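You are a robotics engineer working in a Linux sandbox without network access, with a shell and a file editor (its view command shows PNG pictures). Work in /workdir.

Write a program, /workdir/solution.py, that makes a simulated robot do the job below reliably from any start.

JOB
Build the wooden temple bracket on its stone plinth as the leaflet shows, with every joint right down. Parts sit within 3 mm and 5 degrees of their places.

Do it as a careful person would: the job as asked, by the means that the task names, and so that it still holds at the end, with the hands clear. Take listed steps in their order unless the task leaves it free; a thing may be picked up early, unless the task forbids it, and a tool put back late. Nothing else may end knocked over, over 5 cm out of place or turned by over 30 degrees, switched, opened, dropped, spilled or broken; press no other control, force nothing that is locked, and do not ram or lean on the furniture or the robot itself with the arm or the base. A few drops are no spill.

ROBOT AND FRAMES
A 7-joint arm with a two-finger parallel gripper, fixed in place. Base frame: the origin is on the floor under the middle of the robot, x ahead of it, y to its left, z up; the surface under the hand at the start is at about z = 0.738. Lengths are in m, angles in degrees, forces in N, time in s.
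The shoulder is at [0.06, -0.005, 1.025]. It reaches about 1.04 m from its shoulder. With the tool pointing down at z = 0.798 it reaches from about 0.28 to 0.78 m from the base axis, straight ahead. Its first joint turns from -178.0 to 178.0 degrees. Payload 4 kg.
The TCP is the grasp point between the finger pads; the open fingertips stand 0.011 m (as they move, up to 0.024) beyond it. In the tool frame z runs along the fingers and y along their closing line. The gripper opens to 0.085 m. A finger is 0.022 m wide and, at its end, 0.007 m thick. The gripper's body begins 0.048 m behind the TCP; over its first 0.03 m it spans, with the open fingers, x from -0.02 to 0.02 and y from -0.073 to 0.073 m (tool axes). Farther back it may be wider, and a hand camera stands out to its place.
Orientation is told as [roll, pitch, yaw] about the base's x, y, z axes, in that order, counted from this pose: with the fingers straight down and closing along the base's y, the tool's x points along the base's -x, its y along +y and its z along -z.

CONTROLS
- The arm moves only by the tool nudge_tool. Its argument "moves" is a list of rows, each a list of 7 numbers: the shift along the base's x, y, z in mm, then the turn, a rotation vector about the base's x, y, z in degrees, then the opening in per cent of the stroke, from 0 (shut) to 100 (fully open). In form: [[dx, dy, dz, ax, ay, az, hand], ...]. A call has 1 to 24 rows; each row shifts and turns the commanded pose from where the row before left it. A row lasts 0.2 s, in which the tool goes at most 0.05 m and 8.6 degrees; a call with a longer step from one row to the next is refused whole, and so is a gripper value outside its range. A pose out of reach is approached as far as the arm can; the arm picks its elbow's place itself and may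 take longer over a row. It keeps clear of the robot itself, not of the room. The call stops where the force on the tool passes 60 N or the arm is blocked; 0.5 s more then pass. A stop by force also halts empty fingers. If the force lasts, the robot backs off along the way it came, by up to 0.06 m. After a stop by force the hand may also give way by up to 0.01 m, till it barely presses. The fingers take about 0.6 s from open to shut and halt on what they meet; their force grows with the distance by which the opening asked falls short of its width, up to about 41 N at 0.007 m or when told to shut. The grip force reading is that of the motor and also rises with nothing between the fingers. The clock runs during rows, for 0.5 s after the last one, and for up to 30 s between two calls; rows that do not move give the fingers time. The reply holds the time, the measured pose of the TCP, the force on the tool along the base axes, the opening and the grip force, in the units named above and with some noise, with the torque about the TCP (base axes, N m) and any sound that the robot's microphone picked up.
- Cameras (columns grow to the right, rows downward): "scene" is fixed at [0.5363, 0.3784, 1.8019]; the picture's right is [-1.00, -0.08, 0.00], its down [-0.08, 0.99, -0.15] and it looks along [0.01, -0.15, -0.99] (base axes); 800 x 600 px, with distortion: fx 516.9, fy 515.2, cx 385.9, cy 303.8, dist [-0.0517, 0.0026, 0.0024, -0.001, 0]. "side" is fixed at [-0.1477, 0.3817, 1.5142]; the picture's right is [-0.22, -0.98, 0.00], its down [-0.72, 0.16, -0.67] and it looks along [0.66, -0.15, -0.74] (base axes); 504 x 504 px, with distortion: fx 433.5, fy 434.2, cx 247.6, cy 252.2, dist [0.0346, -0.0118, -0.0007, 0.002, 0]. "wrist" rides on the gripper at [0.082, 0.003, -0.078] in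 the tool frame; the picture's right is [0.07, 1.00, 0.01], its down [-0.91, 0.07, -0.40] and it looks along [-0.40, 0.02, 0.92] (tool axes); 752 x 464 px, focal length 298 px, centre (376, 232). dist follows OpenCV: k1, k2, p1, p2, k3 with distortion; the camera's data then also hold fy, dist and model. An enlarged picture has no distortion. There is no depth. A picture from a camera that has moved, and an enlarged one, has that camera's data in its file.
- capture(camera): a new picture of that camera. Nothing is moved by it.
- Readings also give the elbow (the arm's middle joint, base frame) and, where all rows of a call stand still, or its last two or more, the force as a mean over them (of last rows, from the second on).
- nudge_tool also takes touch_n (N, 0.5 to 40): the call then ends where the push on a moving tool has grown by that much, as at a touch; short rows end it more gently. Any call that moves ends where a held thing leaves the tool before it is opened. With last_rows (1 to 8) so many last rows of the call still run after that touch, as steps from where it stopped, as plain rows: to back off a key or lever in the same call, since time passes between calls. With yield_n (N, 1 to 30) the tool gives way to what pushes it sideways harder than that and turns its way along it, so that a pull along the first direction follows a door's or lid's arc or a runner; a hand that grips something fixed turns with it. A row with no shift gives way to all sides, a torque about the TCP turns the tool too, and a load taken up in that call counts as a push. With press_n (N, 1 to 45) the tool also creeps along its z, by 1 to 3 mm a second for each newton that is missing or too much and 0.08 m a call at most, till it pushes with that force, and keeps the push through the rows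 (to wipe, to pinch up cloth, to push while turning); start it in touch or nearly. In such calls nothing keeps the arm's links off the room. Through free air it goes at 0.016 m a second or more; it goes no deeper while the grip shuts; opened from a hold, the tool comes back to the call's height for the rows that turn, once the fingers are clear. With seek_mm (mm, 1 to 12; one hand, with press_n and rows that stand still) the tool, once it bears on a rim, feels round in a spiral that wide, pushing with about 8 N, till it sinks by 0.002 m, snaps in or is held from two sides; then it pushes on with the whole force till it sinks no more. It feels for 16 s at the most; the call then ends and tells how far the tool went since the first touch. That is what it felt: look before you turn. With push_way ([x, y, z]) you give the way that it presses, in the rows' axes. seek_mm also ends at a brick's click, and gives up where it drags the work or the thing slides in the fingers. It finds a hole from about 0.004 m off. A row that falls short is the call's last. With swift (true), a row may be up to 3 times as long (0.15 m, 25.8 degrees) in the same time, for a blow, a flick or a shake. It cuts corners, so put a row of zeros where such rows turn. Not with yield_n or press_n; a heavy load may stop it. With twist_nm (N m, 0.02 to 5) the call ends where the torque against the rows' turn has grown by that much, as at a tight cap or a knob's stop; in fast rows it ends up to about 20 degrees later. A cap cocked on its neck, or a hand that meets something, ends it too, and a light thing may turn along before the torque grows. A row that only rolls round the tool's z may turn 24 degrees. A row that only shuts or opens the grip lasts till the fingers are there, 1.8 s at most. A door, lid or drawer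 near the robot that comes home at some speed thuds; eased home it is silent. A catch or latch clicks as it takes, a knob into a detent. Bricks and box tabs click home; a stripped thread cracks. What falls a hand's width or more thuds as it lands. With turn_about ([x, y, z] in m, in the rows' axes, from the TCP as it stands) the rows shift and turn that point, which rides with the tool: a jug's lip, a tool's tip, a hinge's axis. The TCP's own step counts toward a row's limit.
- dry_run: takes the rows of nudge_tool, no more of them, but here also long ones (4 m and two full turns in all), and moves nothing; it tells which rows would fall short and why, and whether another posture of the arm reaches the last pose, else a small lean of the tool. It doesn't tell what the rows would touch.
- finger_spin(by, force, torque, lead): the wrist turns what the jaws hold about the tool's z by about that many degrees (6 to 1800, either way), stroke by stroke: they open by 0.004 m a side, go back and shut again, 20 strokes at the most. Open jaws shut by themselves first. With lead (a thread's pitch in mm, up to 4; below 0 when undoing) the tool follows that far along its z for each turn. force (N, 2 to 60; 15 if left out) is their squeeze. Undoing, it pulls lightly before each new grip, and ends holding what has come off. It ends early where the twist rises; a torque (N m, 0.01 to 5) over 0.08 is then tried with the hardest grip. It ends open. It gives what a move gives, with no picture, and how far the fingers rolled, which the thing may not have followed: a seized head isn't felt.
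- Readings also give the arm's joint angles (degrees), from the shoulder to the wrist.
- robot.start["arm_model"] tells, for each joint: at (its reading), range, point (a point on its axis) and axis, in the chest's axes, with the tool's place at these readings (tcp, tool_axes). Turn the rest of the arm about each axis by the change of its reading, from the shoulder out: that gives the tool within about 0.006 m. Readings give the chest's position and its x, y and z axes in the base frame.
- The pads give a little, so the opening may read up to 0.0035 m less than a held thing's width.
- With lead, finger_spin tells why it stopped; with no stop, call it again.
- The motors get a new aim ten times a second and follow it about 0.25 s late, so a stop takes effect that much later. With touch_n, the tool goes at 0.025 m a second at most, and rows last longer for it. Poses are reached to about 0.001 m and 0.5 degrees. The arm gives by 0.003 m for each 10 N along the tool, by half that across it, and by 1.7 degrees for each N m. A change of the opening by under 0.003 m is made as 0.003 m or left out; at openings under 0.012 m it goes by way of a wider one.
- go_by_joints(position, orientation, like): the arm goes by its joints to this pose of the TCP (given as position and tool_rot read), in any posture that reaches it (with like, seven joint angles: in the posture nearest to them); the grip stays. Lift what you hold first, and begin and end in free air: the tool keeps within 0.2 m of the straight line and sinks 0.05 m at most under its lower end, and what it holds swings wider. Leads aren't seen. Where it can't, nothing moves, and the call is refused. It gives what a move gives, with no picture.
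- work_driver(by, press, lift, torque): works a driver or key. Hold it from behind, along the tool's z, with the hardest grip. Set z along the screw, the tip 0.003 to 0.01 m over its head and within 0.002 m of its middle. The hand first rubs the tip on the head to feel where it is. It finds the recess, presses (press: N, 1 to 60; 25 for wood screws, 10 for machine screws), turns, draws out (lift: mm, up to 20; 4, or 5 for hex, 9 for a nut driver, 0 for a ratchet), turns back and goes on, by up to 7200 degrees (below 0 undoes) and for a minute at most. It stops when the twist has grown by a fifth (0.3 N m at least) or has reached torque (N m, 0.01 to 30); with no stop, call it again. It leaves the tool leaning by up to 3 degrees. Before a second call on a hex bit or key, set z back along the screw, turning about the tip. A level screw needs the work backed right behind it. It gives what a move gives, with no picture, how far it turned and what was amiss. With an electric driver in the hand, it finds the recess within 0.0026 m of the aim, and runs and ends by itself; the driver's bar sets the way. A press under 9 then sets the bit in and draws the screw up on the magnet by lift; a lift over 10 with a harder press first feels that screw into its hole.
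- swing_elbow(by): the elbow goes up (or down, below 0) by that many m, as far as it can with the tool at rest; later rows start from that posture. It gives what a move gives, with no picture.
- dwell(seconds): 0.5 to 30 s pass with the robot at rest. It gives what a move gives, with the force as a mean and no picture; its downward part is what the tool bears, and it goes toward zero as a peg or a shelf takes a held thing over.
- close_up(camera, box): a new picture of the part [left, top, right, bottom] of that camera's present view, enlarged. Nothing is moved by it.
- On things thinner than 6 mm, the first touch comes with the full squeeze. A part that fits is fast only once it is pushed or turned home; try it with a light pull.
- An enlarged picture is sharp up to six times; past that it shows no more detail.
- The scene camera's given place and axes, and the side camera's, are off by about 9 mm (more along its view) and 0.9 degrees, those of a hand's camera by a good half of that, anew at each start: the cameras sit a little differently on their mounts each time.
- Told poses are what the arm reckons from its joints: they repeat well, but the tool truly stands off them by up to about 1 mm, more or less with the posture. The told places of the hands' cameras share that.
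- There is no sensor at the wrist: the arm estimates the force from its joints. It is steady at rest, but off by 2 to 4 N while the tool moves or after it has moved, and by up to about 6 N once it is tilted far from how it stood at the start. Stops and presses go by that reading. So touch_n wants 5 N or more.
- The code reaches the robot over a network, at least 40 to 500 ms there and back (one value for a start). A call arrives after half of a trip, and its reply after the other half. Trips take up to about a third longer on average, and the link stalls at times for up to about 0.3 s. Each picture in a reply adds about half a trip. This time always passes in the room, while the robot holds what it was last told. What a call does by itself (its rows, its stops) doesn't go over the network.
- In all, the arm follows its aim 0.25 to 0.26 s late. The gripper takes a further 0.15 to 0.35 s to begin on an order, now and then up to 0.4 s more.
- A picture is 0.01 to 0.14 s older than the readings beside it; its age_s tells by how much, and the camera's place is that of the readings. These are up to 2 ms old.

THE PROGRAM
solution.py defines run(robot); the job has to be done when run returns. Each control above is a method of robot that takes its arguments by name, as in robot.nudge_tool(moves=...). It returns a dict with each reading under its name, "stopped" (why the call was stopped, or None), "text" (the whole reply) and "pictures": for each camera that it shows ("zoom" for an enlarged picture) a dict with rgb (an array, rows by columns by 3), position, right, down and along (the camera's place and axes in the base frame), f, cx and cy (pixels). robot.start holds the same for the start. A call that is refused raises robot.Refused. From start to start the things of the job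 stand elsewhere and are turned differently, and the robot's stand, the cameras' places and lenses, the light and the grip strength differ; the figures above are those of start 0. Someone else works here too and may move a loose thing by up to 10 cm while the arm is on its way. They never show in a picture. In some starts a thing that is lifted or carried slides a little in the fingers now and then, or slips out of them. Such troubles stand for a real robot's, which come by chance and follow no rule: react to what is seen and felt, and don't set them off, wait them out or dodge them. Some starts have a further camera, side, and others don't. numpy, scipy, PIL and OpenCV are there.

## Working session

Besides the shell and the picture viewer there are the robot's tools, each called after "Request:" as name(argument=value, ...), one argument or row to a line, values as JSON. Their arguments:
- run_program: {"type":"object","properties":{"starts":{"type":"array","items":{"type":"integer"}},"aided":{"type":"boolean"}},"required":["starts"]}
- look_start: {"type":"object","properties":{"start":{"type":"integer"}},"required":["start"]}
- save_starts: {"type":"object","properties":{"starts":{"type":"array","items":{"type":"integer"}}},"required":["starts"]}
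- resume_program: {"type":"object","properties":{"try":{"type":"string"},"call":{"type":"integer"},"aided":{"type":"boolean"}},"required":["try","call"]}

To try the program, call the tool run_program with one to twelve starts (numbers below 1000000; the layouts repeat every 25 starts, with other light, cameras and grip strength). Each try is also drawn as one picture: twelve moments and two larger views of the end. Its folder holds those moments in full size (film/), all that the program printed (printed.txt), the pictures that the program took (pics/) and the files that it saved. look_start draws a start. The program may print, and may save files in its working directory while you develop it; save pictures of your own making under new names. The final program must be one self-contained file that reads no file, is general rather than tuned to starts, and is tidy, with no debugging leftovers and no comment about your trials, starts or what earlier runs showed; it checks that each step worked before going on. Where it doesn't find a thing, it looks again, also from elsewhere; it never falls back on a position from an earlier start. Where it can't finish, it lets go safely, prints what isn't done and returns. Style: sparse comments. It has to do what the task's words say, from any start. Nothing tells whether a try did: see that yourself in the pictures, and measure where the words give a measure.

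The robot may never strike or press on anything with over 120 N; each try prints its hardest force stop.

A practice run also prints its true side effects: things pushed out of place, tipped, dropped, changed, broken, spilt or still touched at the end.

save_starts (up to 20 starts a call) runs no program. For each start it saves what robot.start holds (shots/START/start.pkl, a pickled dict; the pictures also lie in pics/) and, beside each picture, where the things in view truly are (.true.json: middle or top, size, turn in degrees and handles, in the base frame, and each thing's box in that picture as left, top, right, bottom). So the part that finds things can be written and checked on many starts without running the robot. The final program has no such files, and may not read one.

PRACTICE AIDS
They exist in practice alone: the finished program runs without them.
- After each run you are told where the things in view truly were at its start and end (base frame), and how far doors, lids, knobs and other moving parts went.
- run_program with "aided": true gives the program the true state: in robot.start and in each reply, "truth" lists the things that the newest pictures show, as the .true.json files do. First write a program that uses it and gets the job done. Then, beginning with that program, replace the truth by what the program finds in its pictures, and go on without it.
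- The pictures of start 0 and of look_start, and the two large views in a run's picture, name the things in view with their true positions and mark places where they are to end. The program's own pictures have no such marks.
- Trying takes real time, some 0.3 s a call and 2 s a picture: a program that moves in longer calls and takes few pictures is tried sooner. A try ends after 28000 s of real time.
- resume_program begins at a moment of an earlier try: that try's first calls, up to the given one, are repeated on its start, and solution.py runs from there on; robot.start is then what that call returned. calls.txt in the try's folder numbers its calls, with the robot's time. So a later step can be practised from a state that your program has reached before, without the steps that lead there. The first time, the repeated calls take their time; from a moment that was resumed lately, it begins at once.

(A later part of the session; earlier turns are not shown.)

```bash
cd /workdir; cat dev/x_state.py dev/x_debug.py dev/build.sh dev/resume.sh dev/ev.sh dev/f.sh dev/ed.py dev/lib.py dev/x_trials.py
```

```text
import pickle, time, traceback, io
class _P(pickle.Pickler):
    def persistent_id(self, o):
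        if isinstance(o, Shape): return ('shape', [k for k, v in SHAPES.items() if v is o][0])
        if isinstance(o, type) and globals().get(o.__name__) is o and o.__module__ == Part.__module__: return ('class', o.__name__)
        if isinstance(o, View): return ('none', 0)
        if isinstance(o, Arm): return ('none', 0)
class _U(pickle.Unpickler):
    def persistent_load(self, p):
        return SHAPES[p[1]] if p[0] == 'shape' else globals()[p[1]] if p[0] == 'class' else None
def dump_state(b):
    f = io.BytesIO(); a = b.arm
    _P(f).dump((b.__dict__, {k: v for k, v in a.__dict__.items() if k not in ('robot', 'first', 'mounts')}, {k: m.error for k, m in a.mounts.items()}))
    return f.getvalue()
def load_state(folder, call, robot=None):
    start, log, states = pickle.load(open(folder + '/log.pkl', 'rb'))
    class Fake: pass
    fake = Fake(); fake.start = start
    b = Builder(Arm(fake)); b.arm.robot = robot
    call = max(k for k in states if k <= call)
    d, a, m = _U(io.BytesIO(states[call])).load()
    d.pop('arm'); b.__dict__.update(d); b.arm.__dict__.update(a)
    for k in m: b.arm.mounts[k].error = m[k]
    b.call = call
    return b
np.set_printoptions(precision=2, suppress=True, linewidth=200)
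_t0 = time.time(); _summary = []; _states = {}; RESUME = None; STOP = 99; LIMIT = 2400
class _Spy:
    def __init__(self, robot):
        self.robot, self.start, self.Refused, self.n, self.log, self.truth, self.t = robot, robot.start, robot.Refused, 0, [], None, 0
    def __getattr__(self, name):
        def call(**kw):
            self.n += 1
            if time.time() - _t0 > LIMIT: _summary.append('TIME CAP'); raise KeyboardInterrupt
            try:
                r = getattr(self.robot, name)(**kw)
            except self.Refused as e:
                self.log.append((name, kw, str(e))); DEBUG('REFUSED', str(e)); raise
            self.log.append((name, kw, {k: ({c: {a: b for a, b in p.items() if a != 'rgb'} for c, p in v.items()} if k == 'pictures' else v) for k, v in r.items()}))
            self.truth = r.get('truth') or self.truth; self.t = r.get('time_s', self.t)
            for line in r['text'].splitlines():
                if any(w in line for w in ('sound', 'reach', 'heard', 'short')): DEBUG('!!', line)
            return r
        return call
def _fmt(a):
    if isinstance(a, (float, np.floating)): return '%.2f' % a
    if isinstance(a, (list, tuple)): return '(' + ' '.join(map(_fmt, a)) + ')'
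    return str(a)
def DEBUG(tag, *a, view=None, parts=()):
    if tag == 'identify': return
    if tag == 'state':
        _states[_spy.n] = dump_state(a[0])
        if len(a[0].tower) >= STOP: raise KeyboardInterrupt
        return
    line = ' '.join(['%3d %4.0f %4.0f' % (_spy.n, _spy.t, time.time() - _t0), tag, *map(_fmt, a)])
    open('debug.txt', 'a').write(line + '\n')
    if tag in ('TROUBLE', 'END'): _summary.append(line[:4] + line[14:100].replace('TROUBLE', ''))
    for k, view in enumerate([] if view is None else view if isinstance(view, list) else [view]):
        im = view.rgb[..., ::-1].copy()
        for t in trace_all([view], parts, (), 2):
            g, tr = t.match(t.part.world(t.points), 0.3)
            for p, q in zip(t.origin, tr):
                cv2.circle(im, tuple(int(x) for x in p * 16), 12, (255, 255, 0) if q > 0.25 else (255, 0, 255), -1, cv2.LINE_AA, 4)
        cv2.imwrite('v%03d_%s%s.jpg' % (_spy.n, tag.strip(), k or ''), im)
_run = run
def run(robot):
    global _spy
    _spy = _Spy(robot)
    try:
        if RESUME:
            folder, call = RESUME
            _spy.start, log, _ = pickle.load(open(folder + '/log.pkl', 'rb'))
            _spy.log, _spy.n = log[:call], call
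            b = load_state(folder, call, _spy); assert b.call == call
            b.build()
        else:
            _run(_spy)
    except KeyboardInterrupt: pass
    except Exception:
        DEBUG('CRASH', traceback.format_exc()); _summary.append(traceback.format_exc()[-200:])
    print('\n'.join(_summary[:3] + _summary[3:][-4:]))
    pickle.dump((_spy.start, _spy.log, _states), open('log.pkl', 'wb'))
#!/bin/bash
# build.sh: debug build; build.sh final: DEBUG lines stripped
cd /workdir
if [ "$1" = final ]; then cat src/[a-z]_*.py | grep -v DEBUG > solution.py; else cat src/[a-z]_*.py dev/x_state.py dev/x_debug.py "$@" > solution.py; fi
python -m py_compile solution.py && wc -l solution.py
#!/bin/bash
# resume.sh FOLDER CALL [STOP] [extra files]
cd /workdir; echo "RESUME=('/workdir/runs/$1',$2); STOP=${3:-99}" > /tmp/resume.py; shift; shift; shift; dev/build.sh /tmp/resume.py "$@"
#!/bin/bash
# ev.sh RUN: events of all its starts
cd /workdir/runs; for d in $1*; do echo "#### $d"; grep -E 'heard|short by|TROUBLE|FOUND|staging|drag|gone|INSPECT|via' $d/debug.txt | head -${2:-14} | python3 -c "
import sys,re
last=None
for l in sys.stdin:
    w=l.split(); l=' '.join([w[0]]+w[3:])
    if 'INSPECT' in l: l=w[0]+' INSPECT max %.2f'%max(map(float,re.findall(r'[\d.]+',l.split('INSPECT')[1])))
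    if 'recognise' in l: l=l[:48]
    print(re.sub(r'(\d\d+)\.\d*',r'\1',l)[:130])"; done
#!/bin/bash
awk -v a=$3 -v b=$4 '$1>=a && $1<=b {$2="";$3="";print}' /workdir/runs/$1_start$2/debug.txt | grep -Ev "${5:- held |elbow|row 1$}" | cut -c1-${6:-150}; echo
import glob
def rep(a,b,n=1):
    hits=[f for f in sorted(glob.glob('/workdir/src/*.py')) if a in open(f).read()]
    assert len(hits)==1,(hits,a)
    s=open(hits[0]).read(); assert s.count(a)==n,(s.count(a),a)
    open(hits[0],'w').write(s.replace(a,b))
def redef(name,new):
    """replace a def (any indent) by name"""
    import re
    hits=[]
    for f in sorted(glob.glob('/workdir/src/*.py')):
        L=open(f).read().split('\n')
        for i,l in enumerate(L):
            if re.match(r'\s*(def|class) '+name+r'[(:]',l): hits.append((f,L,i))
    assert len(hits)==1,(name,len(hits))
    f,L,i=hits[0]; ind=len(L[i])-len(L[i].lstrip()); j=i+1
    while j<len(L) and (not L[j].strip() or len(L[j])-len(L[j].lstrip())>ind): j+=1
    while not L[j-1].strip(): j-=1
    if not new:
        while j<len(L)-1 and not L[j].strip(): j+=1
    open(f,'w').write('\n'.join(L[:i]+(new.strip('\n').split('\n') if new else [])+L[j:]))
import glob,json,sys,os,pickle,time
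sys.path.insert(0,'/workdir/dev')
from mont import mont
exec(compile(''.join(open(f).read() for f in sorted(glob.glob('/workdir/src/[a-y]_*.py'))),'/tmp/all.py','exec'))
open('/tmp/all.py','w').write(''.join(open(f).read() for f in sorted(glob.glob('/workdir/src/[a-y]_*.py'))))
np.set_printoptions(precision=2,suppress=True,linewidth=200)
def load(path):
    p=json.load(open(path[:-4]+'.json')); p['rgb']=cv2.imread(path)[...,::-1].copy(); return p
def draw(view,parts,k=1,others=()):
    im=cv2.resize(view.rgb[...,::-1],None,fx=k,fy=k,interpolation=cv2.INTER_CUBIC)
    for t in trace_all([view],parts,others,2):
        g,tr=t.match(t.part.world(t.points),0.3)
        for p,q in zip(t.origin,tr):
            cv2.circle(im,tuple(int(x) for x in ((p+0.5)*k-0.5)*16),12,(255,255,0) if q>0.25 else (255,0,255),-1,cv2.LINE_AA,4)
    return im
NAMES={'stone plinth':'plinth','round column':'column'}
def truth(i):
    th={}
    for f in glob.glob(f'/workdir/shots/{i}/pics/*.true.json'):
        for t in json.load(open(f))['things']: th[(t['name'],tuple(t['centre']))]=t
    th=list(th.values()); s=[t for t in th if t['name']=='long green arm'][0]['size'][0]/.194
    return [Part(NAMES.get(t['name'],t['name']),frame([1000*t['centre'][0],1000*t['centre'][1],1000*t['foot_top_z'][0]])@turn(t['yaw']*Z),s) for t in th]
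class FakeRobot:
    def __init__(s,start): s.start=start
def survey_data(i):
    d=sorted(glob.glob(f'/workdir/runs/00[78]_start{i}'))[-1]
    st,log=pickle.load(open(d+'/log.pkl','rb'))
    arm=Arm(FakeRobot(st)); files=[f for f in sorted(glob.glob(d+'/pics/*.png')) if '/000_' not in f]
    assert len(files)==len(log)
    V={}
    for f,l in zip(files,log):
        arm.pose,arm.opening,arm.elbow=l['pose'],l['opening'],l['elbow']
        v=arm.view('scene' if l['tag'] in('scene','tile') else 'wrist',load(f)); v.name=f.split('/')[-1][:3]
        V.setdefault(l['tag'],[]).append(v)
    return arm,V
SETS=[0,1,4,6,7,9,12,13,16,22]
class End(Exception): pass
class Replay:
    class Refused(Exception): pass
    def __init__(s,d,last=None):
        s.d=d if d.startswith('/') else '/workdir/runs/'+d
        s.start,s.log=pickle.load(open(s.d+'/log.pkl','rb'))[:2]; s.n=0; s.last=last or len(s.log)
        s.files=iter([f for f in sorted(glob.glob(s.d+'/pics/*.png'),key=lambda f:int(f.split('/')[-1].split('_')[0])) if '/000_' not in f])
    def __getattr__(s,name):
        def call(**kw):
            if s.n>=s.last: raise End()
            nm,k,r=s.log[s.n]; s.n+=1
            if nm!=name: raise End(f'diverged at {s.n}: {nm} vs {name}')
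            if isinstance(r,str): raise s.Refused(r)
            r=dict(r); r['pictures']={c:dict(p,rgb=cv2.imread(next(s.files))[...,::-1].copy()) for c,p in r.get('pictures',{}).items()}
            return r
        return call
exec(open('/workdir/dev/x_state.py').read())
def folder(tag):
    r,_,s=str(tag).partition(':'); return sorted(glob.glob(f'/workdir/runs/{int(r):03d}_start{s or "*"}'))[0]
def state(tag,call):
    d=folder(tag); R=Replay(d); b=load_state(d,call,R); R.n=b.call
    files=list(R.files); later=sum(len(r.get('pictures',{})) for _,_,r in R.log[b.call:] if not isinstance(r,str))
    R.files=iter(files[len(files)-later:]); return b
def views_in(tag,a,z,call=None):
    """all pictures of calls a..z as views, with the builder state at call"""
    d=folder(tag); R=Replay(d); b=load_state(d,call or a,R); arm=b.arm
    files=list(R.files); V={}
    total=sum(len(r.get('pictures',{})) for _,_,r in R.log if not isinstance(r,str)); k=len(files)-total
    for n,(nm,kw,r) in enumerate(R.log,1):
        if isinstance(r,str): continue
        if 'position' in r and 'tool_rot' in r and 'elbow' in r and n<=z: arm.read(r)
        for c,p in r.get('pictures',{}).items():
            if a<=n<=z: V[n]=arm.view(kw['camera'],dict(p,rgb=cv2.imread(files[k])[...,::-1].copy())); V[n].cam=kw['camera']
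            k+=1
    return b,V

_insert = Builder.insert
TRIAL_SEATS = {3: 1, 7: 1, 11: 1, 13: 1, 18: 1, 19: 1}
LIMIT = 3200
def insert(self, seat):
    k = self.seats.index(seat)
    if TRIAL_SEATS.pop(k, 0):
        if k in (3,):
            self.approach(seat); self.lower(seat, np.zeros(2)); z0 = self.trial[0]
            self.arm.follow([raised(self.arm.aim, -3)], pace=1, rest=2)
            part, view = self.sight(seat)
            DEBUG('TRIAL', 'touch', z0, part.centre[2] - self.nominal(seat).centre[2], self.arm.force)
            self.rise(seat.entry + 10, 4)
        else:
            for size, way in [(0, 0), (0.9, 0), (0.9, 90), (0.9, 180), (0.9, 270)] + [(1.4, 45), (1.4, 225)] * (k < 18):
                for wiggle in (0.9, 0.0):
                    self.approach(seat); f0 = self.arm.force
                    ok = self.lower(seat, fan(np.zeros(3), [way], [size])[0, :2], wiggle)
                    DEBUG('TRIAL', k, size, way, wiggle, int(ok), self.trial[0], (self.arm.force - f0)[2])
                    self.rise(seat.entry + 8, 4)
    _insert(self, seat)
Builder.insert = insert
```

```bash
cd /workdir; cat src/b_fit.py
```

```text
class Mount:
    """The correction from a camera's told place to its true one."""

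    def __init__(self):
        self.error = np.eye(4)


def told_pose(picture):
    u, _, vt = np.linalg.svd(np.array([picture["right"], picture["down"], picture["along"]]).T)
    return frame(1000 * np.array(picture["position"]), u @ vt)


class View:
    """A picture with its camera; the screen is the part of the robot that may stand in the way."""

    def __init__(self, picture, mount, screen=None):
        self.f, self.centre = picture["f"], np.array([picture["cx"], picture["cy"]], float)
        self.matrix = np.array([[self.f, 0, self.centre[0]], [0, self.f, self.centre[1]], [0, 0, 1]])
        self.rgb = np.ascontiguousarray(picture["rgb"], np.uint8)
        self.size = np.array(self.rgb.shape[1::-1])
        if picture.get("dist") is not None:
            lens = self.matrix.copy()
            lens[1, 1] = picture.get("fy", self.f)
            self.rgb = cv2.undistort(self.rgb, lens, np.array(picture["dist"], float), None, self.matrix)
        self.told = told_pose(picture)
        self.mount, self.screen = mount, screen
        self.drift = np.zeros(3)

    @property
    def pose(self):
        pose = self.told @ self.mount.error
        pose[:3, 3] += self.drift
        return pose

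    @property
    def eye(self):
        return self.pose[:3, 3]

    def project(self, points):
        q = apply(inverse(self.pose), points)
        return self.centre + self.f * q[..., :2] / np.maximum(q[..., 2:], 1.0)

    def rays(self, pixels):
        q = (np.asarray(pixels, float) - self.centre) / self.f
        return unit(np.concatenate([q, np.ones_like(q[..., :1])], axis=-1) @ self.pose[:3, :3].T)

    def ground(self, pixels, height):
        rays = self.rays(pixels)
        return self.eye + rays * ((height - self.eye[2]) / rays[..., 2])[..., None]

    def pixel_size(self, point):
        return max(apply(inverse(self.pose), point)[2], 30.0) / self.f

    def frames(self, part):
        pixels = self.project(part.bounds)
        return (pixels.max(0) > 0).all() and (pixels.min(0) < self.size).all()

    def near(self, part, scenery):
        """Those of the scenery that could hide some of the part."""
        sights = np.array([p.centre for p in [part, *scenery]]) - self.eye
        sizes = np.arcsin(np.minimum([p.radius for p in [part, *scenery]] / np.linalg.norm(sights, axis=1), 1))
        apart = np.arccos(np.clip(unit(sights[1:]) @ unit(sights[0]), -1, 1))
        return list(itertools.compress(scenery, apart < sizes[1:] + sizes[0]))

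    def silhouette(self, parts):
        mask = np.zeros(self.rgb.shape[:2], np.uint8)
        for part in filter(self.frames, parts):
            for solid in part.shape.solids:
                outline = cv2.convexHull((8 * self.project(part.world(solid))).astype(np.int32))
                cv2.fillConvexPoly(mask, outline, 1, shift=3)
        return mask

    def shows(self, points, parts=()):
        pixels = self.project(points)
        eye = self.eye
        seen = ((pixels > 3) & (pixels < self.size - 4)).all(1) & ((points - eye) @ self.pose[:3, 2] > 20)
        if self.screen is not None and seen.any():
            seen[seen] = ~self.screen.hides(points[seen], eye, -0.7)
        for part in parts:
            if seen.any():
                seen[seen] = ~part.hides(points[seen], eye)
        return seen

    def sample(self, pixels):
        maps = pixels.reshape(len(pixels), -1, 2).astype(np.float32)
        colours = cv2.remap(self.rgb, maps, None, cv2.INTER_LINEAR, borderMode=cv2.BORDER_REPLICATE)
        return colours.reshape(pixels.shape[:-1] + (3,)).astype(np.float32)


class Trace:
    """A part's visible edge points in one view, with the picture's contrast across each."""

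    def __init__(self, view, part, scenery, reach, stride):
        self.view, self.part = view, part
        shape = part.shape
        sight = part.local(view.eye) - shape.points
        left, right = (sight * shape.left).sum(1) > 0, (sight * shape.right).sum(1) > 0
        outline = (left != right) & shape.convex
        end_on = np.abs((unit(sight) * shape.ways).sum(1)) > 0.96
        index = np.flatnonzero((outline | (shape.sharp & (left | right))) & ~end_on)[::stride]
        index = index[view.shows(part.world(shape.points[index]), scenery)]
        self.count = len(index)
        if not self.count:
            return
        self.index, self.outline = index, outline[index]
        # A bevelled edge shows its farther lip as the outline where the bevel itself is in sight.
        on_left = ((sight * (shape.left + shape.right)).sum(1) > 0) != left
        share = np.where(outline, on_left, 0.5)[:, None]
        self.points = (shape.points + share * shape.left_lip + (1 - share) * shape.right_lip)[index]
        self.weight = np.where(self.outline, 1.0, 0.5)
        world = part.world(self.points)
        self.origin = view.project(world)
        along = unit(view.project(part.world(self.points + 0.1 * shape.ways[index])) - self.origin)
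        self.normal = along[:, ::-1] * (1, -1)
        self.mm = apply(inverse(view.pose), world)[:, 2] / view.f
        self.pixel = float(np.median(self.mm))
        self.half = int(reach / self.pixel) + 4
        steps = np.arange(-self.half - 1, self.half + 2)
        line = self.origin[:, None] + steps[:, None] * self.normal[:, None]
        colours = np.mean([view.sample(line + k * along[:, None]) for k in (-2, -1, 0, 1, 2)], axis=0)
        change = ndimage.gaussian_filter1d(colours, 0.9, axis=1, order=1, mode="nearest")[:, 1:-1]
        grey = change.mean(2)
        level = ndimage.uniform_filter1d(colours.mean(2), 15, axis=1, mode="nearest")[:, 1:-1]
        self.contrast = np.sqrt(grey ** 2 + 2 * ((change - grey[..., None]) ** 2).sum(2)) / (level + 30)
        usual = 0.012 if shape.colour == "stone" else 0.025
        excess = np.maximum(self.contrast - max(2.5 * np.percentile(self.contrast, 35), usual / 4), 0)
        self.strength = excess / (excess + usual)
        before, here, after = self.contrast[:, :-2], self.contrast[:, 1:-1], self.contrast[:, 2:]
        self.peaks = self.strength[:, 1:-1] * ((here > before) & (here >= after))
        self.places = steps[2:-2] + np.clip(0.5 * (after - before) / np.maximum(2 * here - before - after, 1e-9), -1, 1)

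    def offsets(self, world):
        return ((self.view.project(world) - self.origin) * self.normal).sum(-1)

    def slopes(self, world):
        """Pixels across the edge for each mm that a point moves in the base frame."""
        pose = self.view.pose
        q = apply(inverse(pose), world)
        slope = np.c_[self.normal, -(self.normal * q[:, :2]).sum(1) / q[:, 2]]
        return (slope * self.view.f / q[:, 2:]) @ pose[:3, :3].T

    def match(self, world, tolerance):
        """Gives the way to the likeliest picture edge, in mm, and how far to trust it."""
        gaps = (self.places - self.offsets(world)[:, None]) * self.mm[:, None]
        trust = self.peaks * np.exp(-0.5 * (gaps / max(tolerance, 0.8 * self.pixel)) ** 2)
        best = np.arange(self.count), trust.argmax(1)
        return gaps[best], trust[best]

    def agreement(self):
        """Sums of matched and of all edge weight, apart for edges along and across the part."""
        trust = self.match(self.part.world(self.points), 0.3)[1]
        weight = np.where(self.outline, 1.0, 0.25)
        lengthwise = (np.abs(self.part.shape.ways[self.index, 0]) > 0.7).astype(int)
        return np.array([np.bincount(lengthwise, w, 2) for w in (weight * np.minimum(trust / 0.4, 1), weight)])


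def trace_all(views, parts, others, reach, stride=1):
    scenery = list(parts) + [p for p in others if p not in parts]
    traces = [Trace(view, part, view.near(part, scenery), reach, stride)
              for view in views for part in parts if view.frames(part)]
    return [t for t in traces if t.count >= 6]


class Freedom:
    """A small rigid motion that a fit may give some parts, in the axes of a frame, with its likely size."""

    def __init__(self, parts, axes, spread):
        self.parts, self.axes, self.spread = list(parts), axes, np.array(spread, float) + 1e-5
        self.total = np.zeros(len(self.spread))

    def affects(self, trace):
        return trace.part in self.parts

    def columns(self, trace, world, slopes):
        return self.twist_columns(self.axes, world, slopes)

    @staticmethod
    def twist_columns(axes, world, slopes):
        return np.c_[slopes @ axes[:3, :3], np.radians(np.cross(world - axes[:3, 3], slopes) @ axes[:3, :3])]

    def motion(self, step):
        shift, spin = step.reshape(2, 3) @ self.axes[:3, :3].T
        return frame(shift) @ about(self.axes[:3, 3], turn(spin))

    def advance(self, step):
        motion = self.motion(step)
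        for part in self.parts:
            part.pose = motion @ part.pose
        self.axes = self.axes @ frame(step[:3])


class MountFreedom(Freedom):
    def __init__(self, mount, spread):
        super().__init__([], None, spread)
        self.mount = mount

    def affects(self, trace):
        return trace.view.mount is self.mount

    def columns(self, trace, world, slopes):
        return -self.twist_columns(trace.view.pose, world, slopes)

    def advance(self, step):
        self.mount.error = self.mount.error @ frame(step[:3]) @ turn(step[3:])


class DriftFreedom(Freedom):
    """The arm's own error of place in the posture where some views were taken."""

    def __init__(self, views, spread):
        super().__init__([], None, [spread] * 3)
        self.views, self.total = views, views[0].drift.copy()

    def affects(self, trace):
        return trace.view in self.views

    def columns(self, trace, world, slopes):
        return -slopes

    def advance(self, step):
        for view in self.views:
            view.drift = view.drift + step


class ScaleFreedom(Freedom):
    def __init__(self, parts, spread):
        super().__init__(parts, None, [spread])

    def columns(self, trace, world, slopes):
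        return ((world - trace.part.pose[:3, 3]) * slopes).sum(1, keepdims=True)

    def advance(self, step):
        for part in self.parts:
            part.scale *= 1 + step[0]


def loose(part, shift, yaw, height=0.0, tilt=0.0):
    return Freedom([part], frame(part.centre), [shift, shift, height, tilt, tilt, yaw])


class Tie:
    """A joint that keeps two parts together within its play; a bar may slide along a block's groove."""

    def __init__(self, upper, lower, on_upper, on_lower):
        ways = [Y] if upper.shape.is_bar and not lower.shape.is_bar else [X, Y]
        self.upper, self.lower, self.ways = upper, lower, np.repeat(ways, len(on_upper), axis=0) @ upper.pose[:3, :3].T
        self.on_upper, self.on_lower = np.tile([on_upper, on_lower], (len(ways), 1))
        self.slack = np.clip(self.gaps(), -0.6, 0.6)

    def gaps(self):
        return ((self.lower.world(self.on_lower) - self.upper.world(self.on_upper)) * self.ways).sum(1)

    def columns(self, freedom):
        sign = (self.upper in freedom.parts) - (self.lower in freedom.parts)
        if not sign:
            return np.zeros((len(self.ways), len(freedom.spread)))
        return sign * freedom.columns(None, self.upper.world(self.on_upper), self.ways)


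def fit(views, parts, freedoms, others=(), rounds=(1.0, 0.4), ties=()):
    """Moves the freedoms till the parts' edges lie on the pictures' edges, and rates each part."""
    bounds = np.cumsum([0] + [len(f.spread) for f in freedoms])
    slots = [np.arange(a, b) for a, b in zip(bounds, bounds[1:])]
    stiffness = np.concatenate([f.spread for f in freedoms]) ** -2
    for start in rounds:
        traces = trace_all(views, parts, others, 3 * start + 1)
        for tolerance in start * np.array([1, 1, 0.8, 0.65, 0.5, 0.5]):
            lhs, rhs = np.diag(stiffness), -stiffness * np.concatenate([f.total for f in freedoms])
            for trace in traces:
                active = [i for i, f in enumerate(freedoms) if f.affects(trace)]
                if active:
                    world = trace.part.world(trace.points)
                    gaps, trust = trace.match(world, tolerance)
                    slopes = trace.slopes(world) * trace.mm[:, None]
                    J = np.hstack([freedoms[i].columns(trace, world, slopes) for i in active])
                    weighted = J.T * (trust * trace.weight / (0.3 ** 2 + (0.7 * trace.pixel) ** 2))
                    index = np.concatenate([slots[i] for i in active])
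                    lhs[np.ix_(index, index)] += weighted @ J
                    rhs[index] += weighted @ gaps
            for tie in ties:
                J = np.hstack([tie.columns(freedom) for freedom in freedoms])
                lhs += J.T @ J / 0.4 ** 2
                rhs += J.T @ (tie.gaps() - tie.slack) / 0.4 ** 2
            step = np.linalg.solve(lhs, rhs)
            for freedom, slot in zip(freedoms, slots):
                freedom.advance(step[slot])
                freedom.total += step[slot]
    for part in parts:
        matched, total = sum((t.agreement() for t in traces if t.part is part), np.zeros((2, 2)))
        share = np.sqrt(total)
        part.evidence = total.sum()
        part.quality = float((matched / (total + 1e-9)) @ share / (share.sum() + 1e-9))


def search(views, freedom, reach, step, others=()):
    """Tries a grid of motions within reach and makes the one that meets most edges; gives its score."""
    reach = np.array(reach, float)
    corners = apply(inverse(freedom.axes), np.vstack([p.corners for p in freedom.parts]))
    levers = [np.radians(np.linalg.norm(np.delete(corners, k, axis=1), axis=1).max()) for k in range(3)]
    steps = step / np.array([1, 1, 1] + levers)
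    travel = np.linalg.norm(reach[:3]) + reach[3:] @ levers
    stride = 1 + sum(len(p.shape.points) for p in freedom.parts) // 500
    traces = trace_all(views, freedom.parts, others, 1.2 * travel + step, stride)
    grid = np.stack(np.meshgrid(*map(span, reach, steps), indexing="ij"), -1).reshape(-1, 6).astype(np.float32)
    scores, total = np.zeros(len(grid)), 5.0
    for trace in traces:
        world = trace.part.world(trace.points)
        J = freedom.columns(trace, world, trace.slopes(world)).astype(np.float32)
        width = max(0.7 * step / trace.pixel, 0.8)
        bell = np.exp(-0.5 * (span(2 * width, 1) / width) ** 2)
        peaks = np.pad(trace.peaks, ((0, 0), (1, 1)))
        table = np.exp(ndimage.grey_dilation(np.log(peaks + 1e-4), structure=np.log(bell)[None])).astype(np.float32)
        rows = np.arange(trace.count) * table.shape[1]
        for k in range(0, len(grid), 4000):
            cells = np.clip(grid[k:k + 4000] @ J.T + (trace.half + 0.5), 0, 2 * trace.half).astype(np.int32)
            scores[k:k + 4000] += table.ravel()[cells + rows] @ trace.weight.astype(np.float32)
        total += trace.weight.sum()
    scores = scores / total - 0.01 * ((grid / (reach + 1e-9)) ** 2).sum(1)
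    freedom.advance(grid[scores.argmax()].astype(float))
    return scores.max()
```

```bash
cd /workdir; dev/ev.sh 026_start36 40; dev/f.sh 026 36 55 80 "elbow|row 1$" 170; ls runs/026_start36 | head -30
```

```text
#### 026_start36
61 === staging blue beam [359 466 751] 0.00 None
61 === staging blue beam [359 466 751] 0.00 None
70 TROUBLE the tower is not as it was
91 TROUBLE the column is not where it was
114 FOUND column [502 325 761] 0.84 89 1.46
133 === staging blue beam [359 466 751] 0.00 None
133 === staging blue beam [359 466 751] 0.00 None
395 === staging green beam [323 499 751] 0.00 ([405 395 751] 0.00 1.80 13 15 [0. 0. 1.])
408 === drag blue beam [359 466 751] (20 [-31 -16 0. ])
420 gone blue beam 0.51 686
427 FOUND blue beam [330 452 751 ] 0.90 0.50 0.45
427 FOUND blue beam [450 363 751] 0.94 1.01 0.71
427 === staging blue beam [450 363 751] 0.00 None
443 === staging blue beam [450 363 751] 0.00 None
443 === drag blue beam [450 363 751] None
443 TROUBLE no blue beam can be got at
466 FOUND blue beam [450 363 751] 0.90 0.43 0.61
466 === staging blue beam [450 363 751] 0.00 None
466 === drag blue beam [450 363 751] None
466 TROUBLE no blue beam can be got at
487 FOUND blue beam [450 363 751] 0.91 0.41 0.63
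487 === staging blue beam [450 363 751] 0.00 None
487 === drag blue beam [450 363 751] None
487 TROUBLE no blue beam can be got at
509 FOUND blue beam [450 363 751] 0.91 0.49 0.57
509 === staging blue beam [450 363 751] 0.00 None
509 === drag blue beam [450 363 751] None
509 TROUBLE no blue beam can be got at
530 FOUND blue beam [450 363 751] 0.91 0.43 0.66
530 === staging blue beam [450 363 751] 0.00 None
530 === drag blue beam [450 363 751] None
530 TROUBLE no blue beam can be got at
552 FOUND blue beam [450 363 751] 0.92 0.43 0.72
552 === staging blue beam [450 363 751] 0.00 None
552 === drag blue beam [450 363 751] None
552 TROUBLE no blue beam can be got at
573 FOUND blue beam [450 363 751] 0.89 0.46 0.77
573 === staging blue beam [450 363 751] 0.00 None
573 === drag blue beam [450 363 751] None
573 TROUBLE no blue beam can be got at
55   found green beam [317.79 528.49 750.73] 0.98
55   found green beam [328.01 493.44 750.73] 0.98
55   found long green arm [412.47 413.26 755.73] 0.97
55   found short green arm [167.85 384.1 755.73] 0.96
55   found blue beam [363.51 461.79 750.73] 0.95
55   found blue beam [363.56 461.83 750.73] 0.94
55   found column [ 697.33 -141.72 771.75] 0.93
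55   found grooved block [580.38 65.1 750.73] 0.91
55   found grooved block [631.51 -49.42 750.73] 0.90
55   found grooved block [416.75 73.23 750.73] 0.90
55   found grooved block [476.46 12.46 750.73] 0.89
55   found grooved block [795.82 38.84 750.73] 0.88
55   found grooved block [315.54 250.94 750.73] 0.88
55   found grooved block [714.65 -9.93 750.73] 0.87
55   found long blue arm [531.27 306.04 755.73] 0.86
55   found grooved block [791.57 -28.43 750.73] 0.84
55   found small cross block [663.91 26.65 750.73] 0.83
55   found large cross block [519.4 121.26 755.73] 0.81
61   found short blue arm [268.09 549.52 755.73] 0.94
61   calibrated 741.10 1.00 [0.65 0.68 0.69 0.69 0.75 0.76 0.76 0.78 0.82 0.86 0.87 0.88 0.9 0.9 0.9 0.91 0.91 0.91 0.94] Counter()
61   plaque [0. 0. 0. 1.]
61   === make room blue beam
61   === staging blue beam [359.85 466.96 751.11] 0.00 None
61   === make room blue beam
61   === staging blue beam [359.85 466.96 751.11] 0.00 None
61   === plan column [ 696.31 -145.5 772.13] (7 24.02 15.00 [-9.49 0. 52.16])
64   locate column [-0.57 -0.17 -0.21] 0.97
67   gripped 37.40 38.03 [ 1.1 1.8 -2. ]
70   held [ 0.32 0.37 -0.32] [-0.21 -0.08 0.15] (0.96)
70   sight ([13.26 23.4 30.44] [-0.13 0.39 -0.15]) F [-0.4 -0.7 -1.3]
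70   tower [-0.23 -0.47 -0. ] 0.53 (0.53)
70   TROUBLE the tower is not as it was
71   opening 37.40 37.40 [577.7 198.9 858.1]
73   held [ 0.06 0.11 -0.18] [-0.02 -0.03 -0.18] (0.99)

calls.txt
debug.txt
film
film.png
log.pkl
pics
printed.txt
solution.py
v064_locate.jpg
v070_tower.jpg
v088_fitted.jpg
v088_fitted1.jpg
v088_fitted2.jpg
v090_locate.jpg
v107_fitted.jpg
v107_fitted1.jpg
v107_fitted2.jpg
v114_recognise.jpg
v114_recognise1.jpg
v114_recognise2.jpg
v117_locate.jpg
v124_tower.jpg
v130_tower.jpg
v133_tower.jpg
v137_locate.jpg
v144_tower.jpg
v149_tower.jpg
v152_tower.jpg
v155_locate.jpg
v162_tower.jpg
```

```bash
cd /workdir; cat src/d_find.py
```

```text
HUES = {"wood": (-66, 34), "red": (-2, 30), "blue": (132, 40), "green": (-146, 34)}


def chroma(rgb):
    logs = np.log(rgb.astype(np.float32) + 8)
    return logs[..., ::2] - logs[..., 1:2]


def colour_masks(rgb, grey, least=0.16):
    red, blue = np.moveaxis(chroma(rgb) - grey, -1, 0)
    hue, vivid = heading([red, blue]), np.hypot(red, blue) > least
    return {name: vivid & (np.abs(wrap(hue - middle)) < half) for name, (middle, half) in HUES.items()}


def tinged(rgb, grey, colour):
    masks = colour_masks(rgb, grey, 0.11)
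    return masks["wood"] | masks["red"] if colour in ("wood", "red") else masks[colour]


def grey_of(view, table_points):
    """The colour that the bare table has in this view."""
    points = table_points[view.shows(table_points)]
    colours = view.sample(view.project(points)) if len(points) > 20 else view.rgb[::8, ::8].reshape(-1, 3)
    return np.median(chroma(colours), axis=0)


def fan(centre, azimuths, radii):
    return np.array([centre + apply(turn(azimuth * Z), radius * X) for azimuth in azimuths for radius in radii])


def plinths_in(view, grey, centre, reach):
    """Fits the plinth round each patch of wood that could be its tenon."""
    masks = colour_masks(cv2.GaussianBlur(view.rgb, (0, 0), 0.8), grey)
    vivid = np.any(list(masks.values()), axis=0)
    _, _, stats, middles = cv2.connectedComponentsWithStats((masks["wood"] | masks["red"]).astype(np.uint8))
    for stat, middle in zip(stats[1:], middles[1:]):
        foot = view.ground(middle, centre[2] + 42) - 42 * Z
        width, height, side = np.array([stat[2], stat[3], np.sqrt(stat[4])]) * view.pixel_size(foot + 42 * Z)
        if not 12 < side < 34 or max(width, height) > 1.8 * side or np.linalg.norm(foot - centre) > reach:
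            continue
        ring = fan(foot + SLAB * Z, range(0, 360, 15), (36, 48))
        ring = view.project(ring[view.shows(ring)]).astype(int)
        if len(ring) < 36 or vivid[ring[:, 1], ring[:, 0]].mean() > 0.3:
            continue
        trials = [Part("plinth", frame(foot) @ turn(yaw * Z), scale)
                  for yaw in range(0, 90, 15) for scale in (0.87, 0.93, 0.99, 1.05, 1.11)]
        best = max(trials, key=lambda part: search([view], loose(part, 1, 1), [3, 3, 0, 0, 0, 8], 3.0))
        fit([view], [best], [loose(best, 5, 5, 0, 0.7), ScaleFreedom([best], 0.05)], rounds=(2.5, 1.5, 0.8))
        if best.quality > 0.35:
            yield best


def find_plinth(views, table_points):
    """The plinth that most views agree on."""
    found = [part for view in views
             for part in plinths_in(view, grey_of(view, table_points), table_points.mean(0), 500)]
    backing = [sum(other.quality - 0.3 for other in found if mismatch(part, other) < 30) for part in found]
    if max(backing, default=0) < 0.5:
        return None
    leader = found[int(np.argmax(backing))]
    best = max((part for part in found if mismatch(part, leader) < 30), key=lambda part: part.quality)
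    return best.at(levelled(best.pose))


def aim_camera(view, seen, true):
    """Corrects a camera's mount so that things seen at some places come to lie at their true ones."""
    pixels = view.project(seen)

    def errors(twist):
        view.mount.error = frame(12 * twist[:3]) @ turn(0.7 * twist[3:])
        return np.r_[(view.project(true) - pixels).ravel() * view.pixel_size(true[0]), twist]

    errors(least_squares(errors, np.zeros(6), loss="soft_l1", f_scale=3).x)


def plaque_shares(plinth, views, table_points, others):
    """For each side of the plinth, how much of the plaque's place is golden; NaN for a side not seen."""
    shares = np.full(4, np.nan)
    for view, side in itertools.product(views, range(4)):
        spin = turn(90 * side * Z)
        points = plinth.world(apply(spin, box(span(30, 3), [-66], (10, 12, 14))))
        seen = view.shows(points, [plinth, *others])
        if seen.mean() > 0.3 and unit(view.eye - points.mean(0)) @ (plinth.pose @ spin)[:3, 1] < -0.2:
            golden = colour_masks(view.sample(view.project(points[seen])), grey_of(view, table_points))["wood"]
            shares[side] = np.fmax(shares[side], golden.mean())
    return shares


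def laid(kind, scale, attitude, spot):
    """A part with that attitude, lying on the spot."""
    part = Part(kind, attitude, scale)
    return part.at(frame(spot - np.r_[part.centre[:2], part.corners[:, 2].min()]) @ attitude)


def widened(mask, size):
    return cv2.dilate(mask, np.ones((size, size)))


def opened(mask, size):
    return cv2.morphologyEx(mask, cv2.MORPH_OPEN, np.ones((size, size)))


def closed(mask, size):
    return cv2.morphologyEx(mask, cv2.MORPH_CLOSE, np.ones((size, size)))


class Plan:
    """A view laid flat at one height: the patches of colour that no known part accounts for."""

    CELL = 2.0

    def __init__(self, view, grey, centre, reach, known, clutter):
        self.view, self.grey = view, grey
        self.origin, self.cells = centre - reach * (X + Y), int(2 * reach / self.CELL)
        quad = self.cells / 2 + np.float32([(-9, -9), (9, -9), (9, 9), (-9, 9)])
        self.warp = cv2.getPerspectiveTransform(quad, view.project(self.place(quad)).astype(np.float32))
        masks = colour_masks(cv2.GaussianBlur(view.rgb, (0, 0), 0.8), grey)
        masks = {colour: self.flat(mask, 0) for colour, mask in masks.items()}
        pegs, floor = widened(masks["wood"], 3), widened(opened(masks["wood"] | masks["red"], 45), 3)
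        self.masks = {colour: (mask if colour == "wood" else closed(mask | pegs & closed(mask, 11), 5)) & (1 - floor)
                      for colour, mask in masks.items()}
        self.hidden = self.flat(view.silhouette([]), 1)
        tall = clutter[clutter[:, 2] > centre[2] + 70]
        for cell in (view.ground(view.project(tall[view.shows(tall)]), centre[2]) - self.origin)[:, :2] / self.CELL:
            cv2.circle(self.hidden, cell.astype(int).tolist(), 7, 1, -1)
        self.account_for(known)

    def place(self, cells):
        return self.origin + np.asarray(cells) * self.CELL @ np.eye(2, 3)

    def flat(self, mask, outside):
        return cv2.warpPerspective(mask.astype(np.uint8), self.warp, (self.cells, self.cells), borderValue=outside,
                                   flags=cv2.WARP_INVERSE_MAP | cv2.INTER_NEAREST)

    def account_for(self, parts):
        self.hidden |= widened(self.flat(self.view.silhouette(parts), 0), 3)

    def patches(self, colour):
        mask = opened(self.masks[colour] & (1 - self.hidden), 3)
        gap, most = (7, 25000) if colour in ("blue", "green") else (1, 8000)
        labels = cv2.connectedComponents(widened(mask, gap))[1] * mask
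        areas = np.bincount(labels.ravel()) * self.CELL ** 2
        return [np.argwhere(labels == k)[:, ::-1] for k in range(1, len(areas)) if 250 < areas[k] < most]

    def match(self, patch, parts):
        """Shifts each part till its outline best covers the patch; gives the scores."""
        half = int(1.2 * parts[0].radius / self.CELL) + 5
        corner = patch.min(0) - 3 * half // 2
        size = np.ptp(patch, axis=0) + 3 * half + 1
        value = 0.55 * cv2.getRectSubPix(self.hidden, size, corner + (size - 1) / 2).astype(np.float32)
        value[tuple((patch - corner).T[::-1])] = 1
        scores = []
        for part in parts:
            shadow = self.view.ground(self.view.project(part.world(part.shape.body.corners)), self.origin[2])
            middle = (shadow.min(0) + shadow.max(0)) / 2
            outline = cv2.convexHull((8 * ((shadow - middle)[:, :2] / self.CELL + half)).astype(np.int32))
            inner = cv2.fillConvexPoly(np.zeros((2 * half + 1,) * 2, np.float32), outline, 1, shift=3)
            rim = widened(inner, 9) - inner
            table = cv2.matchTemplate(value, inner / inner.sum() - 0.4 * rim / rim.sum(), cv2.TM_CCORR)
            _, score, _, cell = cv2.minMaxLoc(table)
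            part.pose = frame(self.place(corner + cell + half) - middle) @ part.pose
            scores.append(score)
        return np.array(scores)


def colours_at(views, part, spots, others):
    """The colours that the views show at some spots of a part."""
    points, colours = part.world(spots), [np.zeros((0, 3))]
    for view in filter(lambda v: v.frames(part), views):
        seen = view.shows(points, view.near(part, [part, *others]))
        if seen.any():
            colours.append(view.sample(view.project(points[seen])))
    return np.vstack(colours)


class Palette:
    """The colours of the table and of the parts as the hand's camera shows them."""

    def __init__(self, views, parts, table_points):
        self.grey, self.tints = np.median([grey_of(view, table_points) for view in views], axis=0), {}
        for colour, (hue, _) in HUES.items():
            seen = [colours_at(views, p, p.shape.spots[0][1], parts) for p in parts if p.shape.colour == colour]
            usual = 0.5 * apply(turn(hue * Z), X)[:2]
            self.tints[colour] = np.median(chroma(np.vstack(seen)), axis=0) - self.grey if seen else usual

    def mask(self, rgb, colour):
        tints, tint = chroma(rgb) - self.grey, self.tints[colour]
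        vivid, like = (0.6, 0.96) if colour == "wood" else (0.4, 0.87)
        return (tints @ tint > vivid * tint @ tint) & (unit(tints) @ unit(tint) > like)


def colour_agreement(views, grey, part, others):
    """The share of a part in sight that has its colour, for its body or its pegs, whichever is worse."""
    hits = [tinged(colours_at(views, part, spots, others), grey, colour) for colour, spots in part.shape.spots]
    return min((hit.mean() for hit in hits if len(hit) >= 8), default=0.0)


def guesses(plan, patch, kind, scale, level):
    shape, spot = SHAPES[kind], np.r_[plan.place(patch.mean(0))[:2], level]
    period, step = (180, 3) if shape.is_bar else (30, 30) if kind == "column" else (90, 10)
    parts = [laid(kind, scale, turn(yaw * Z), spot) for yaw in range(0, period, step)]
    scores = plan.match(patch, parts)
    best = parts[scores.argmax()]
    return [best.at(best.pose @ turn(yaw * Z)) for yaw in range(0, shape.symmetry, period) if scores.max() > 0.5]


def settle(views, part, others, reach, size_doubt=0.0):
    """Fits a part that lies on a level top, from a rough guess; a bar may be farther off along its length."""
    along, yaw = (reach + 9, 3) if part.shape.is_bar else (reach, 15)
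    axes = frame(part.centre) @ turn(heading(part.pose[:, 0]) * Z)
    search(views, Freedom([part], axes, [1] * 6), [along, reach, 0, 0, 0, yaw], 1.4, others)
    scale = part.scale
    fit(views, [part], [loose(part, 3, 8), ScaleFreedom([part], size_doubt)], others, rounds=(1.2, 0.6))
    part.scale = scale


def identify(plan, close_views, wanted, scale, level, known):
    """Finds upright parts of the wanted kinds in a plan; close_views gives the pictures to judge a place by."""
    found, refused = [], set()
    for colour in HUES:
        kinds = [kind for kind in SHAPES if kind in wanted and SHAPES[kind].colour == colour]
        while kinds and (patches := [p for p in plan.patches(colour) if p.tobytes() not in refused]):
            patch, others = patches[0], known + found
            refused.add(patch.tobytes())
            if np.hypot(*plan.place(patch.mean(0))[:2]) > 1000:
                continue
            trials = [part for kind in kinds for part in guesses(plan, patch, kind, scale, level)]
            views = close_views(np.vstack([part.bounds for part in trials])) if trials else []
            for part in trials:
                settle(views, part, others, 5, 0.01)
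                part.quality *= min(1, 0.5 + 0.7 * colour_agreement(views, plan.grey, part, others), part.evidence / 12)
            best = max(trials, key=lambda part: part.quality + 0.0003 * part.radius, default=None)
            DEBUG and DEBUG('identify', trials)
            if best and best.quality > 0.62:
                found.append(best)
                plan.account_for([best])
    return found


def lumps(views, palette, colour, centre, radius, table, known):
    """Lumps of space, on or near the table or a known part, that have this colour in all views and are new."""
    step = max(radius / 40, 2.0)
    grid = centre + np.stack(np.meshgrid(*[span(radius, step)] * 3), -1)
    points = grid.reshape(-1, 3)
    votes, coloured = np.zeros(len(points), int), []
    for view in views:
        mask = opened(palette.mask(cv2.GaussianBlur(view.rgb, (0, 0), 1.2), colour).astype(np.uint8), 3)
        unknown = mask & (1 - widened(view.silhouette(known), 5))
        cells = tuple(np.clip(view.project(points) + 1.5, 0, view.size + 1).astype(int).T[::-1])
        votes += np.pad(unknown, 1)[cells]
        coloured.append(np.pad(widened(mask, 3), 1)[cells] > 0)
    filled = (votes >= 2) & (points[:, 2] > table + 2)
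    aloft = filled & (points[:, 2] > table + 60)
    filled[aloft] = cKDTree(np.vstack([p.world(p.shape.skin[::5]) for p in known])).query(points[aloft])[0] < 60
    for view, hits in zip(views, coloured):
        doubtful = filled & ~hits
        filled[doubtful] = ~view.shows(points[doubtful], known)
    labels, count = ndimage.label(ndimage.binary_dilation(filled.reshape(grid.shape[:3])))
    found = [points[filled][labels.ravel()[filled] == k] for k in range(1, count + 1)]
    return [lump for lump in found if 2500 < len(lump) * step ** 3 < 1e6]


def attitudes_for(lump, kind, level):
    """Attitudes to try for a part that makes this lump: those on a level top, or the leaning ones."""
    shape = SHAPES[kind]
    if shape.is_bar:
        axis = np.linalg.eigh(np.cov(lump.T))[1][:, 2]
        lying = turn(heading(axis) * Z) @ turn(-np.degrees(np.arcsin(axis[2])) * Y)
        return [lying @ turn(roll * X) for roll in np.arange(0, 360, 22.5) if (roll % 90 == 0) == level]
    if level:
        tilts = {0: 180, 90: 30} if kind == "column" else {0: 180, 63: 90, 90: 90, 180: 180}
    else:
        tilts = {22: 45, 45: 30, 68: 22.5, 90: 22.5, 112: 22.5, 135: 30, 158: 45}
    return [turn(yaw * Z) @ turn(tilt * Y) @ turn(spin * Z) for tilt, step in tilts.items()
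            for spin in np.arange(0, shape.symmetry, step) for yaw in range(0, 360 if tilt % 180 else shape.symmetry, 30)]


def recognise(views, grey, lump, kinds, scale, table, known):
    """The part that best accounts for a lump, however it lies; None if there is none."""
    results = []
    for level in (True, False):
        trials = {}
        for kind in kinds:
            for attitude in attitudes_for(lump, kind, level):
                part = laid(kind, scale, attitude, np.r_[lump.mean(0)[:2], table])
                part.pose = raised(part.pose, max(lump[:, 2].mean() - part.centre[2] - 3, 0))
                axes, tip = frame(part.centre), 0 if level else 8
                reach, step = [6, 6, 9, tip, tip, 15], part.radius / (12 if level else 8)
                if part.shape.is_bar:
                    axes, step = frame(part.centre, attitude[:3, :3]), 3.5
                    hidden = np.clip(part.radius - np.ptp(lump @ attitude[:3, 0]) / 2, 0, 40)
                    reach = [14 + hidden, 7, 7, 0, 4, 4]
                trials[part] = search(views, Freedom([part], axes, [1] * 6), reach, step, known)
        for part in sorted(trials, key=trials.get, reverse=True)[:12 if level else 30]:
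            fit(views, [part], [loose(part, 5, 10, 5, 8)], known, rounds=(2.5, 1.5, 0.8, 0.4))
            skin = part.world(part.shape.skin)
            sunk = max([table - skin[:, 2].min()] + [-np.percentile(p.shape.distance(p.local(skin)), 10) for p in known])
            part.quality *= min(1, 0.4 + 0.7 * colour_agreement(views, grey, part, known), part.evidence / 40)
            results += [part] * bool(sunk < 3)
        results.sort(key=lambda part: -part.quality)
        DEBUG and DEBUG('recognise', len(lump), [(p.quality, round(tilt_of(p.pose))) for p in results[:6]], view=views, parts=results[:1])
        if results and results[0].quality > (0.78 if level else 0.65):
            return results[0]
    return None


def stereo_points(first, second, table):
    """Places in space of the marks that two views both show."""
    pictures = [cv2.cvtColor(v.rgb, cv2.COLOR_RGB2GRAY) for v in (first, second)]
    marks = cv2.goodFeaturesToTrack(pictures[0], 2500, 0.004, 4, blockSize=5).reshape(-1, 2)
    marks = marks[first.shows(first.eye + 300 * first.rays(marks))]
    quad = (first.centre + 60 * np.array([(-1, -1), (1, -1), (1, 1), (-1, 1)])).astype(np.float32)
    points, likeness = np.zeros((len(marks), 3)), np.zeros(len(marks))
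    window = (marks[:, None] + box(span(5, 1), span(5, 1), [0])[:, :2]).astype(np.float32)

    def patches(picture, shift):
        values = cv2.remap(picture, window + shift[:, None], None, cv2.INTER_LINEAR).astype(float)
        return unit(values - values.mean(1, keepdims=True))

    for height in (30, 110, 170, 220):
        plane = cv2.getPerspectiveTransform(quad, second.project(first.ground(quad, table + height)).astype(np.float32))
        warped = cv2.warpPerspective(pictures[1], plane, tuple(first.size), flags=cv2.WARP_INVERSE_MAP | 1)
        moved = cv2.calcOpticalFlowPyrLK(pictures[0], warped, marks, None, winSize=(13, 13), maxLevel=2)[0]
        a, b = first.rays(marks), second.rays(cv2.perspectiveTransform(moved[None], plane)[0])
        base, normal = second.eye - first.eye, np.cross(a, b)
        depth = (np.cross(base, b) * normal).sum(1) / ((normal ** 2).sum(1) + 1e-12)
        meet = np.abs(unit(normal) @ base) < 0.6 * depth / first.f
        score = (patches(pictures[0], 0 * marks) * patches(warped, moved - marks)).sum(1) * meet
        better = score > likeness
        points[better], likeness[better] = (first.eye + depth[:, None] * a)[better], score[better]
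    return points[likeness > 0.85]


def find_clutter(views, table):
    """Points on whatever stands on the table, from a row of views."""
    pairs = list(zip(views, views[1:])) + list(zip(views[1:], views))
    points = np.vstack([stereo_points(a, b, table) for a, b in pairs])
    return crowded(points[(np.abs(points[:, 2] - table - 166) < 154) & (np.hypot(*points.T[:2]) < 1150)])


def crowded(points):
    return points[cKDTree(points).query_ball_point(points, 25, return_length=True) >= 6]
```

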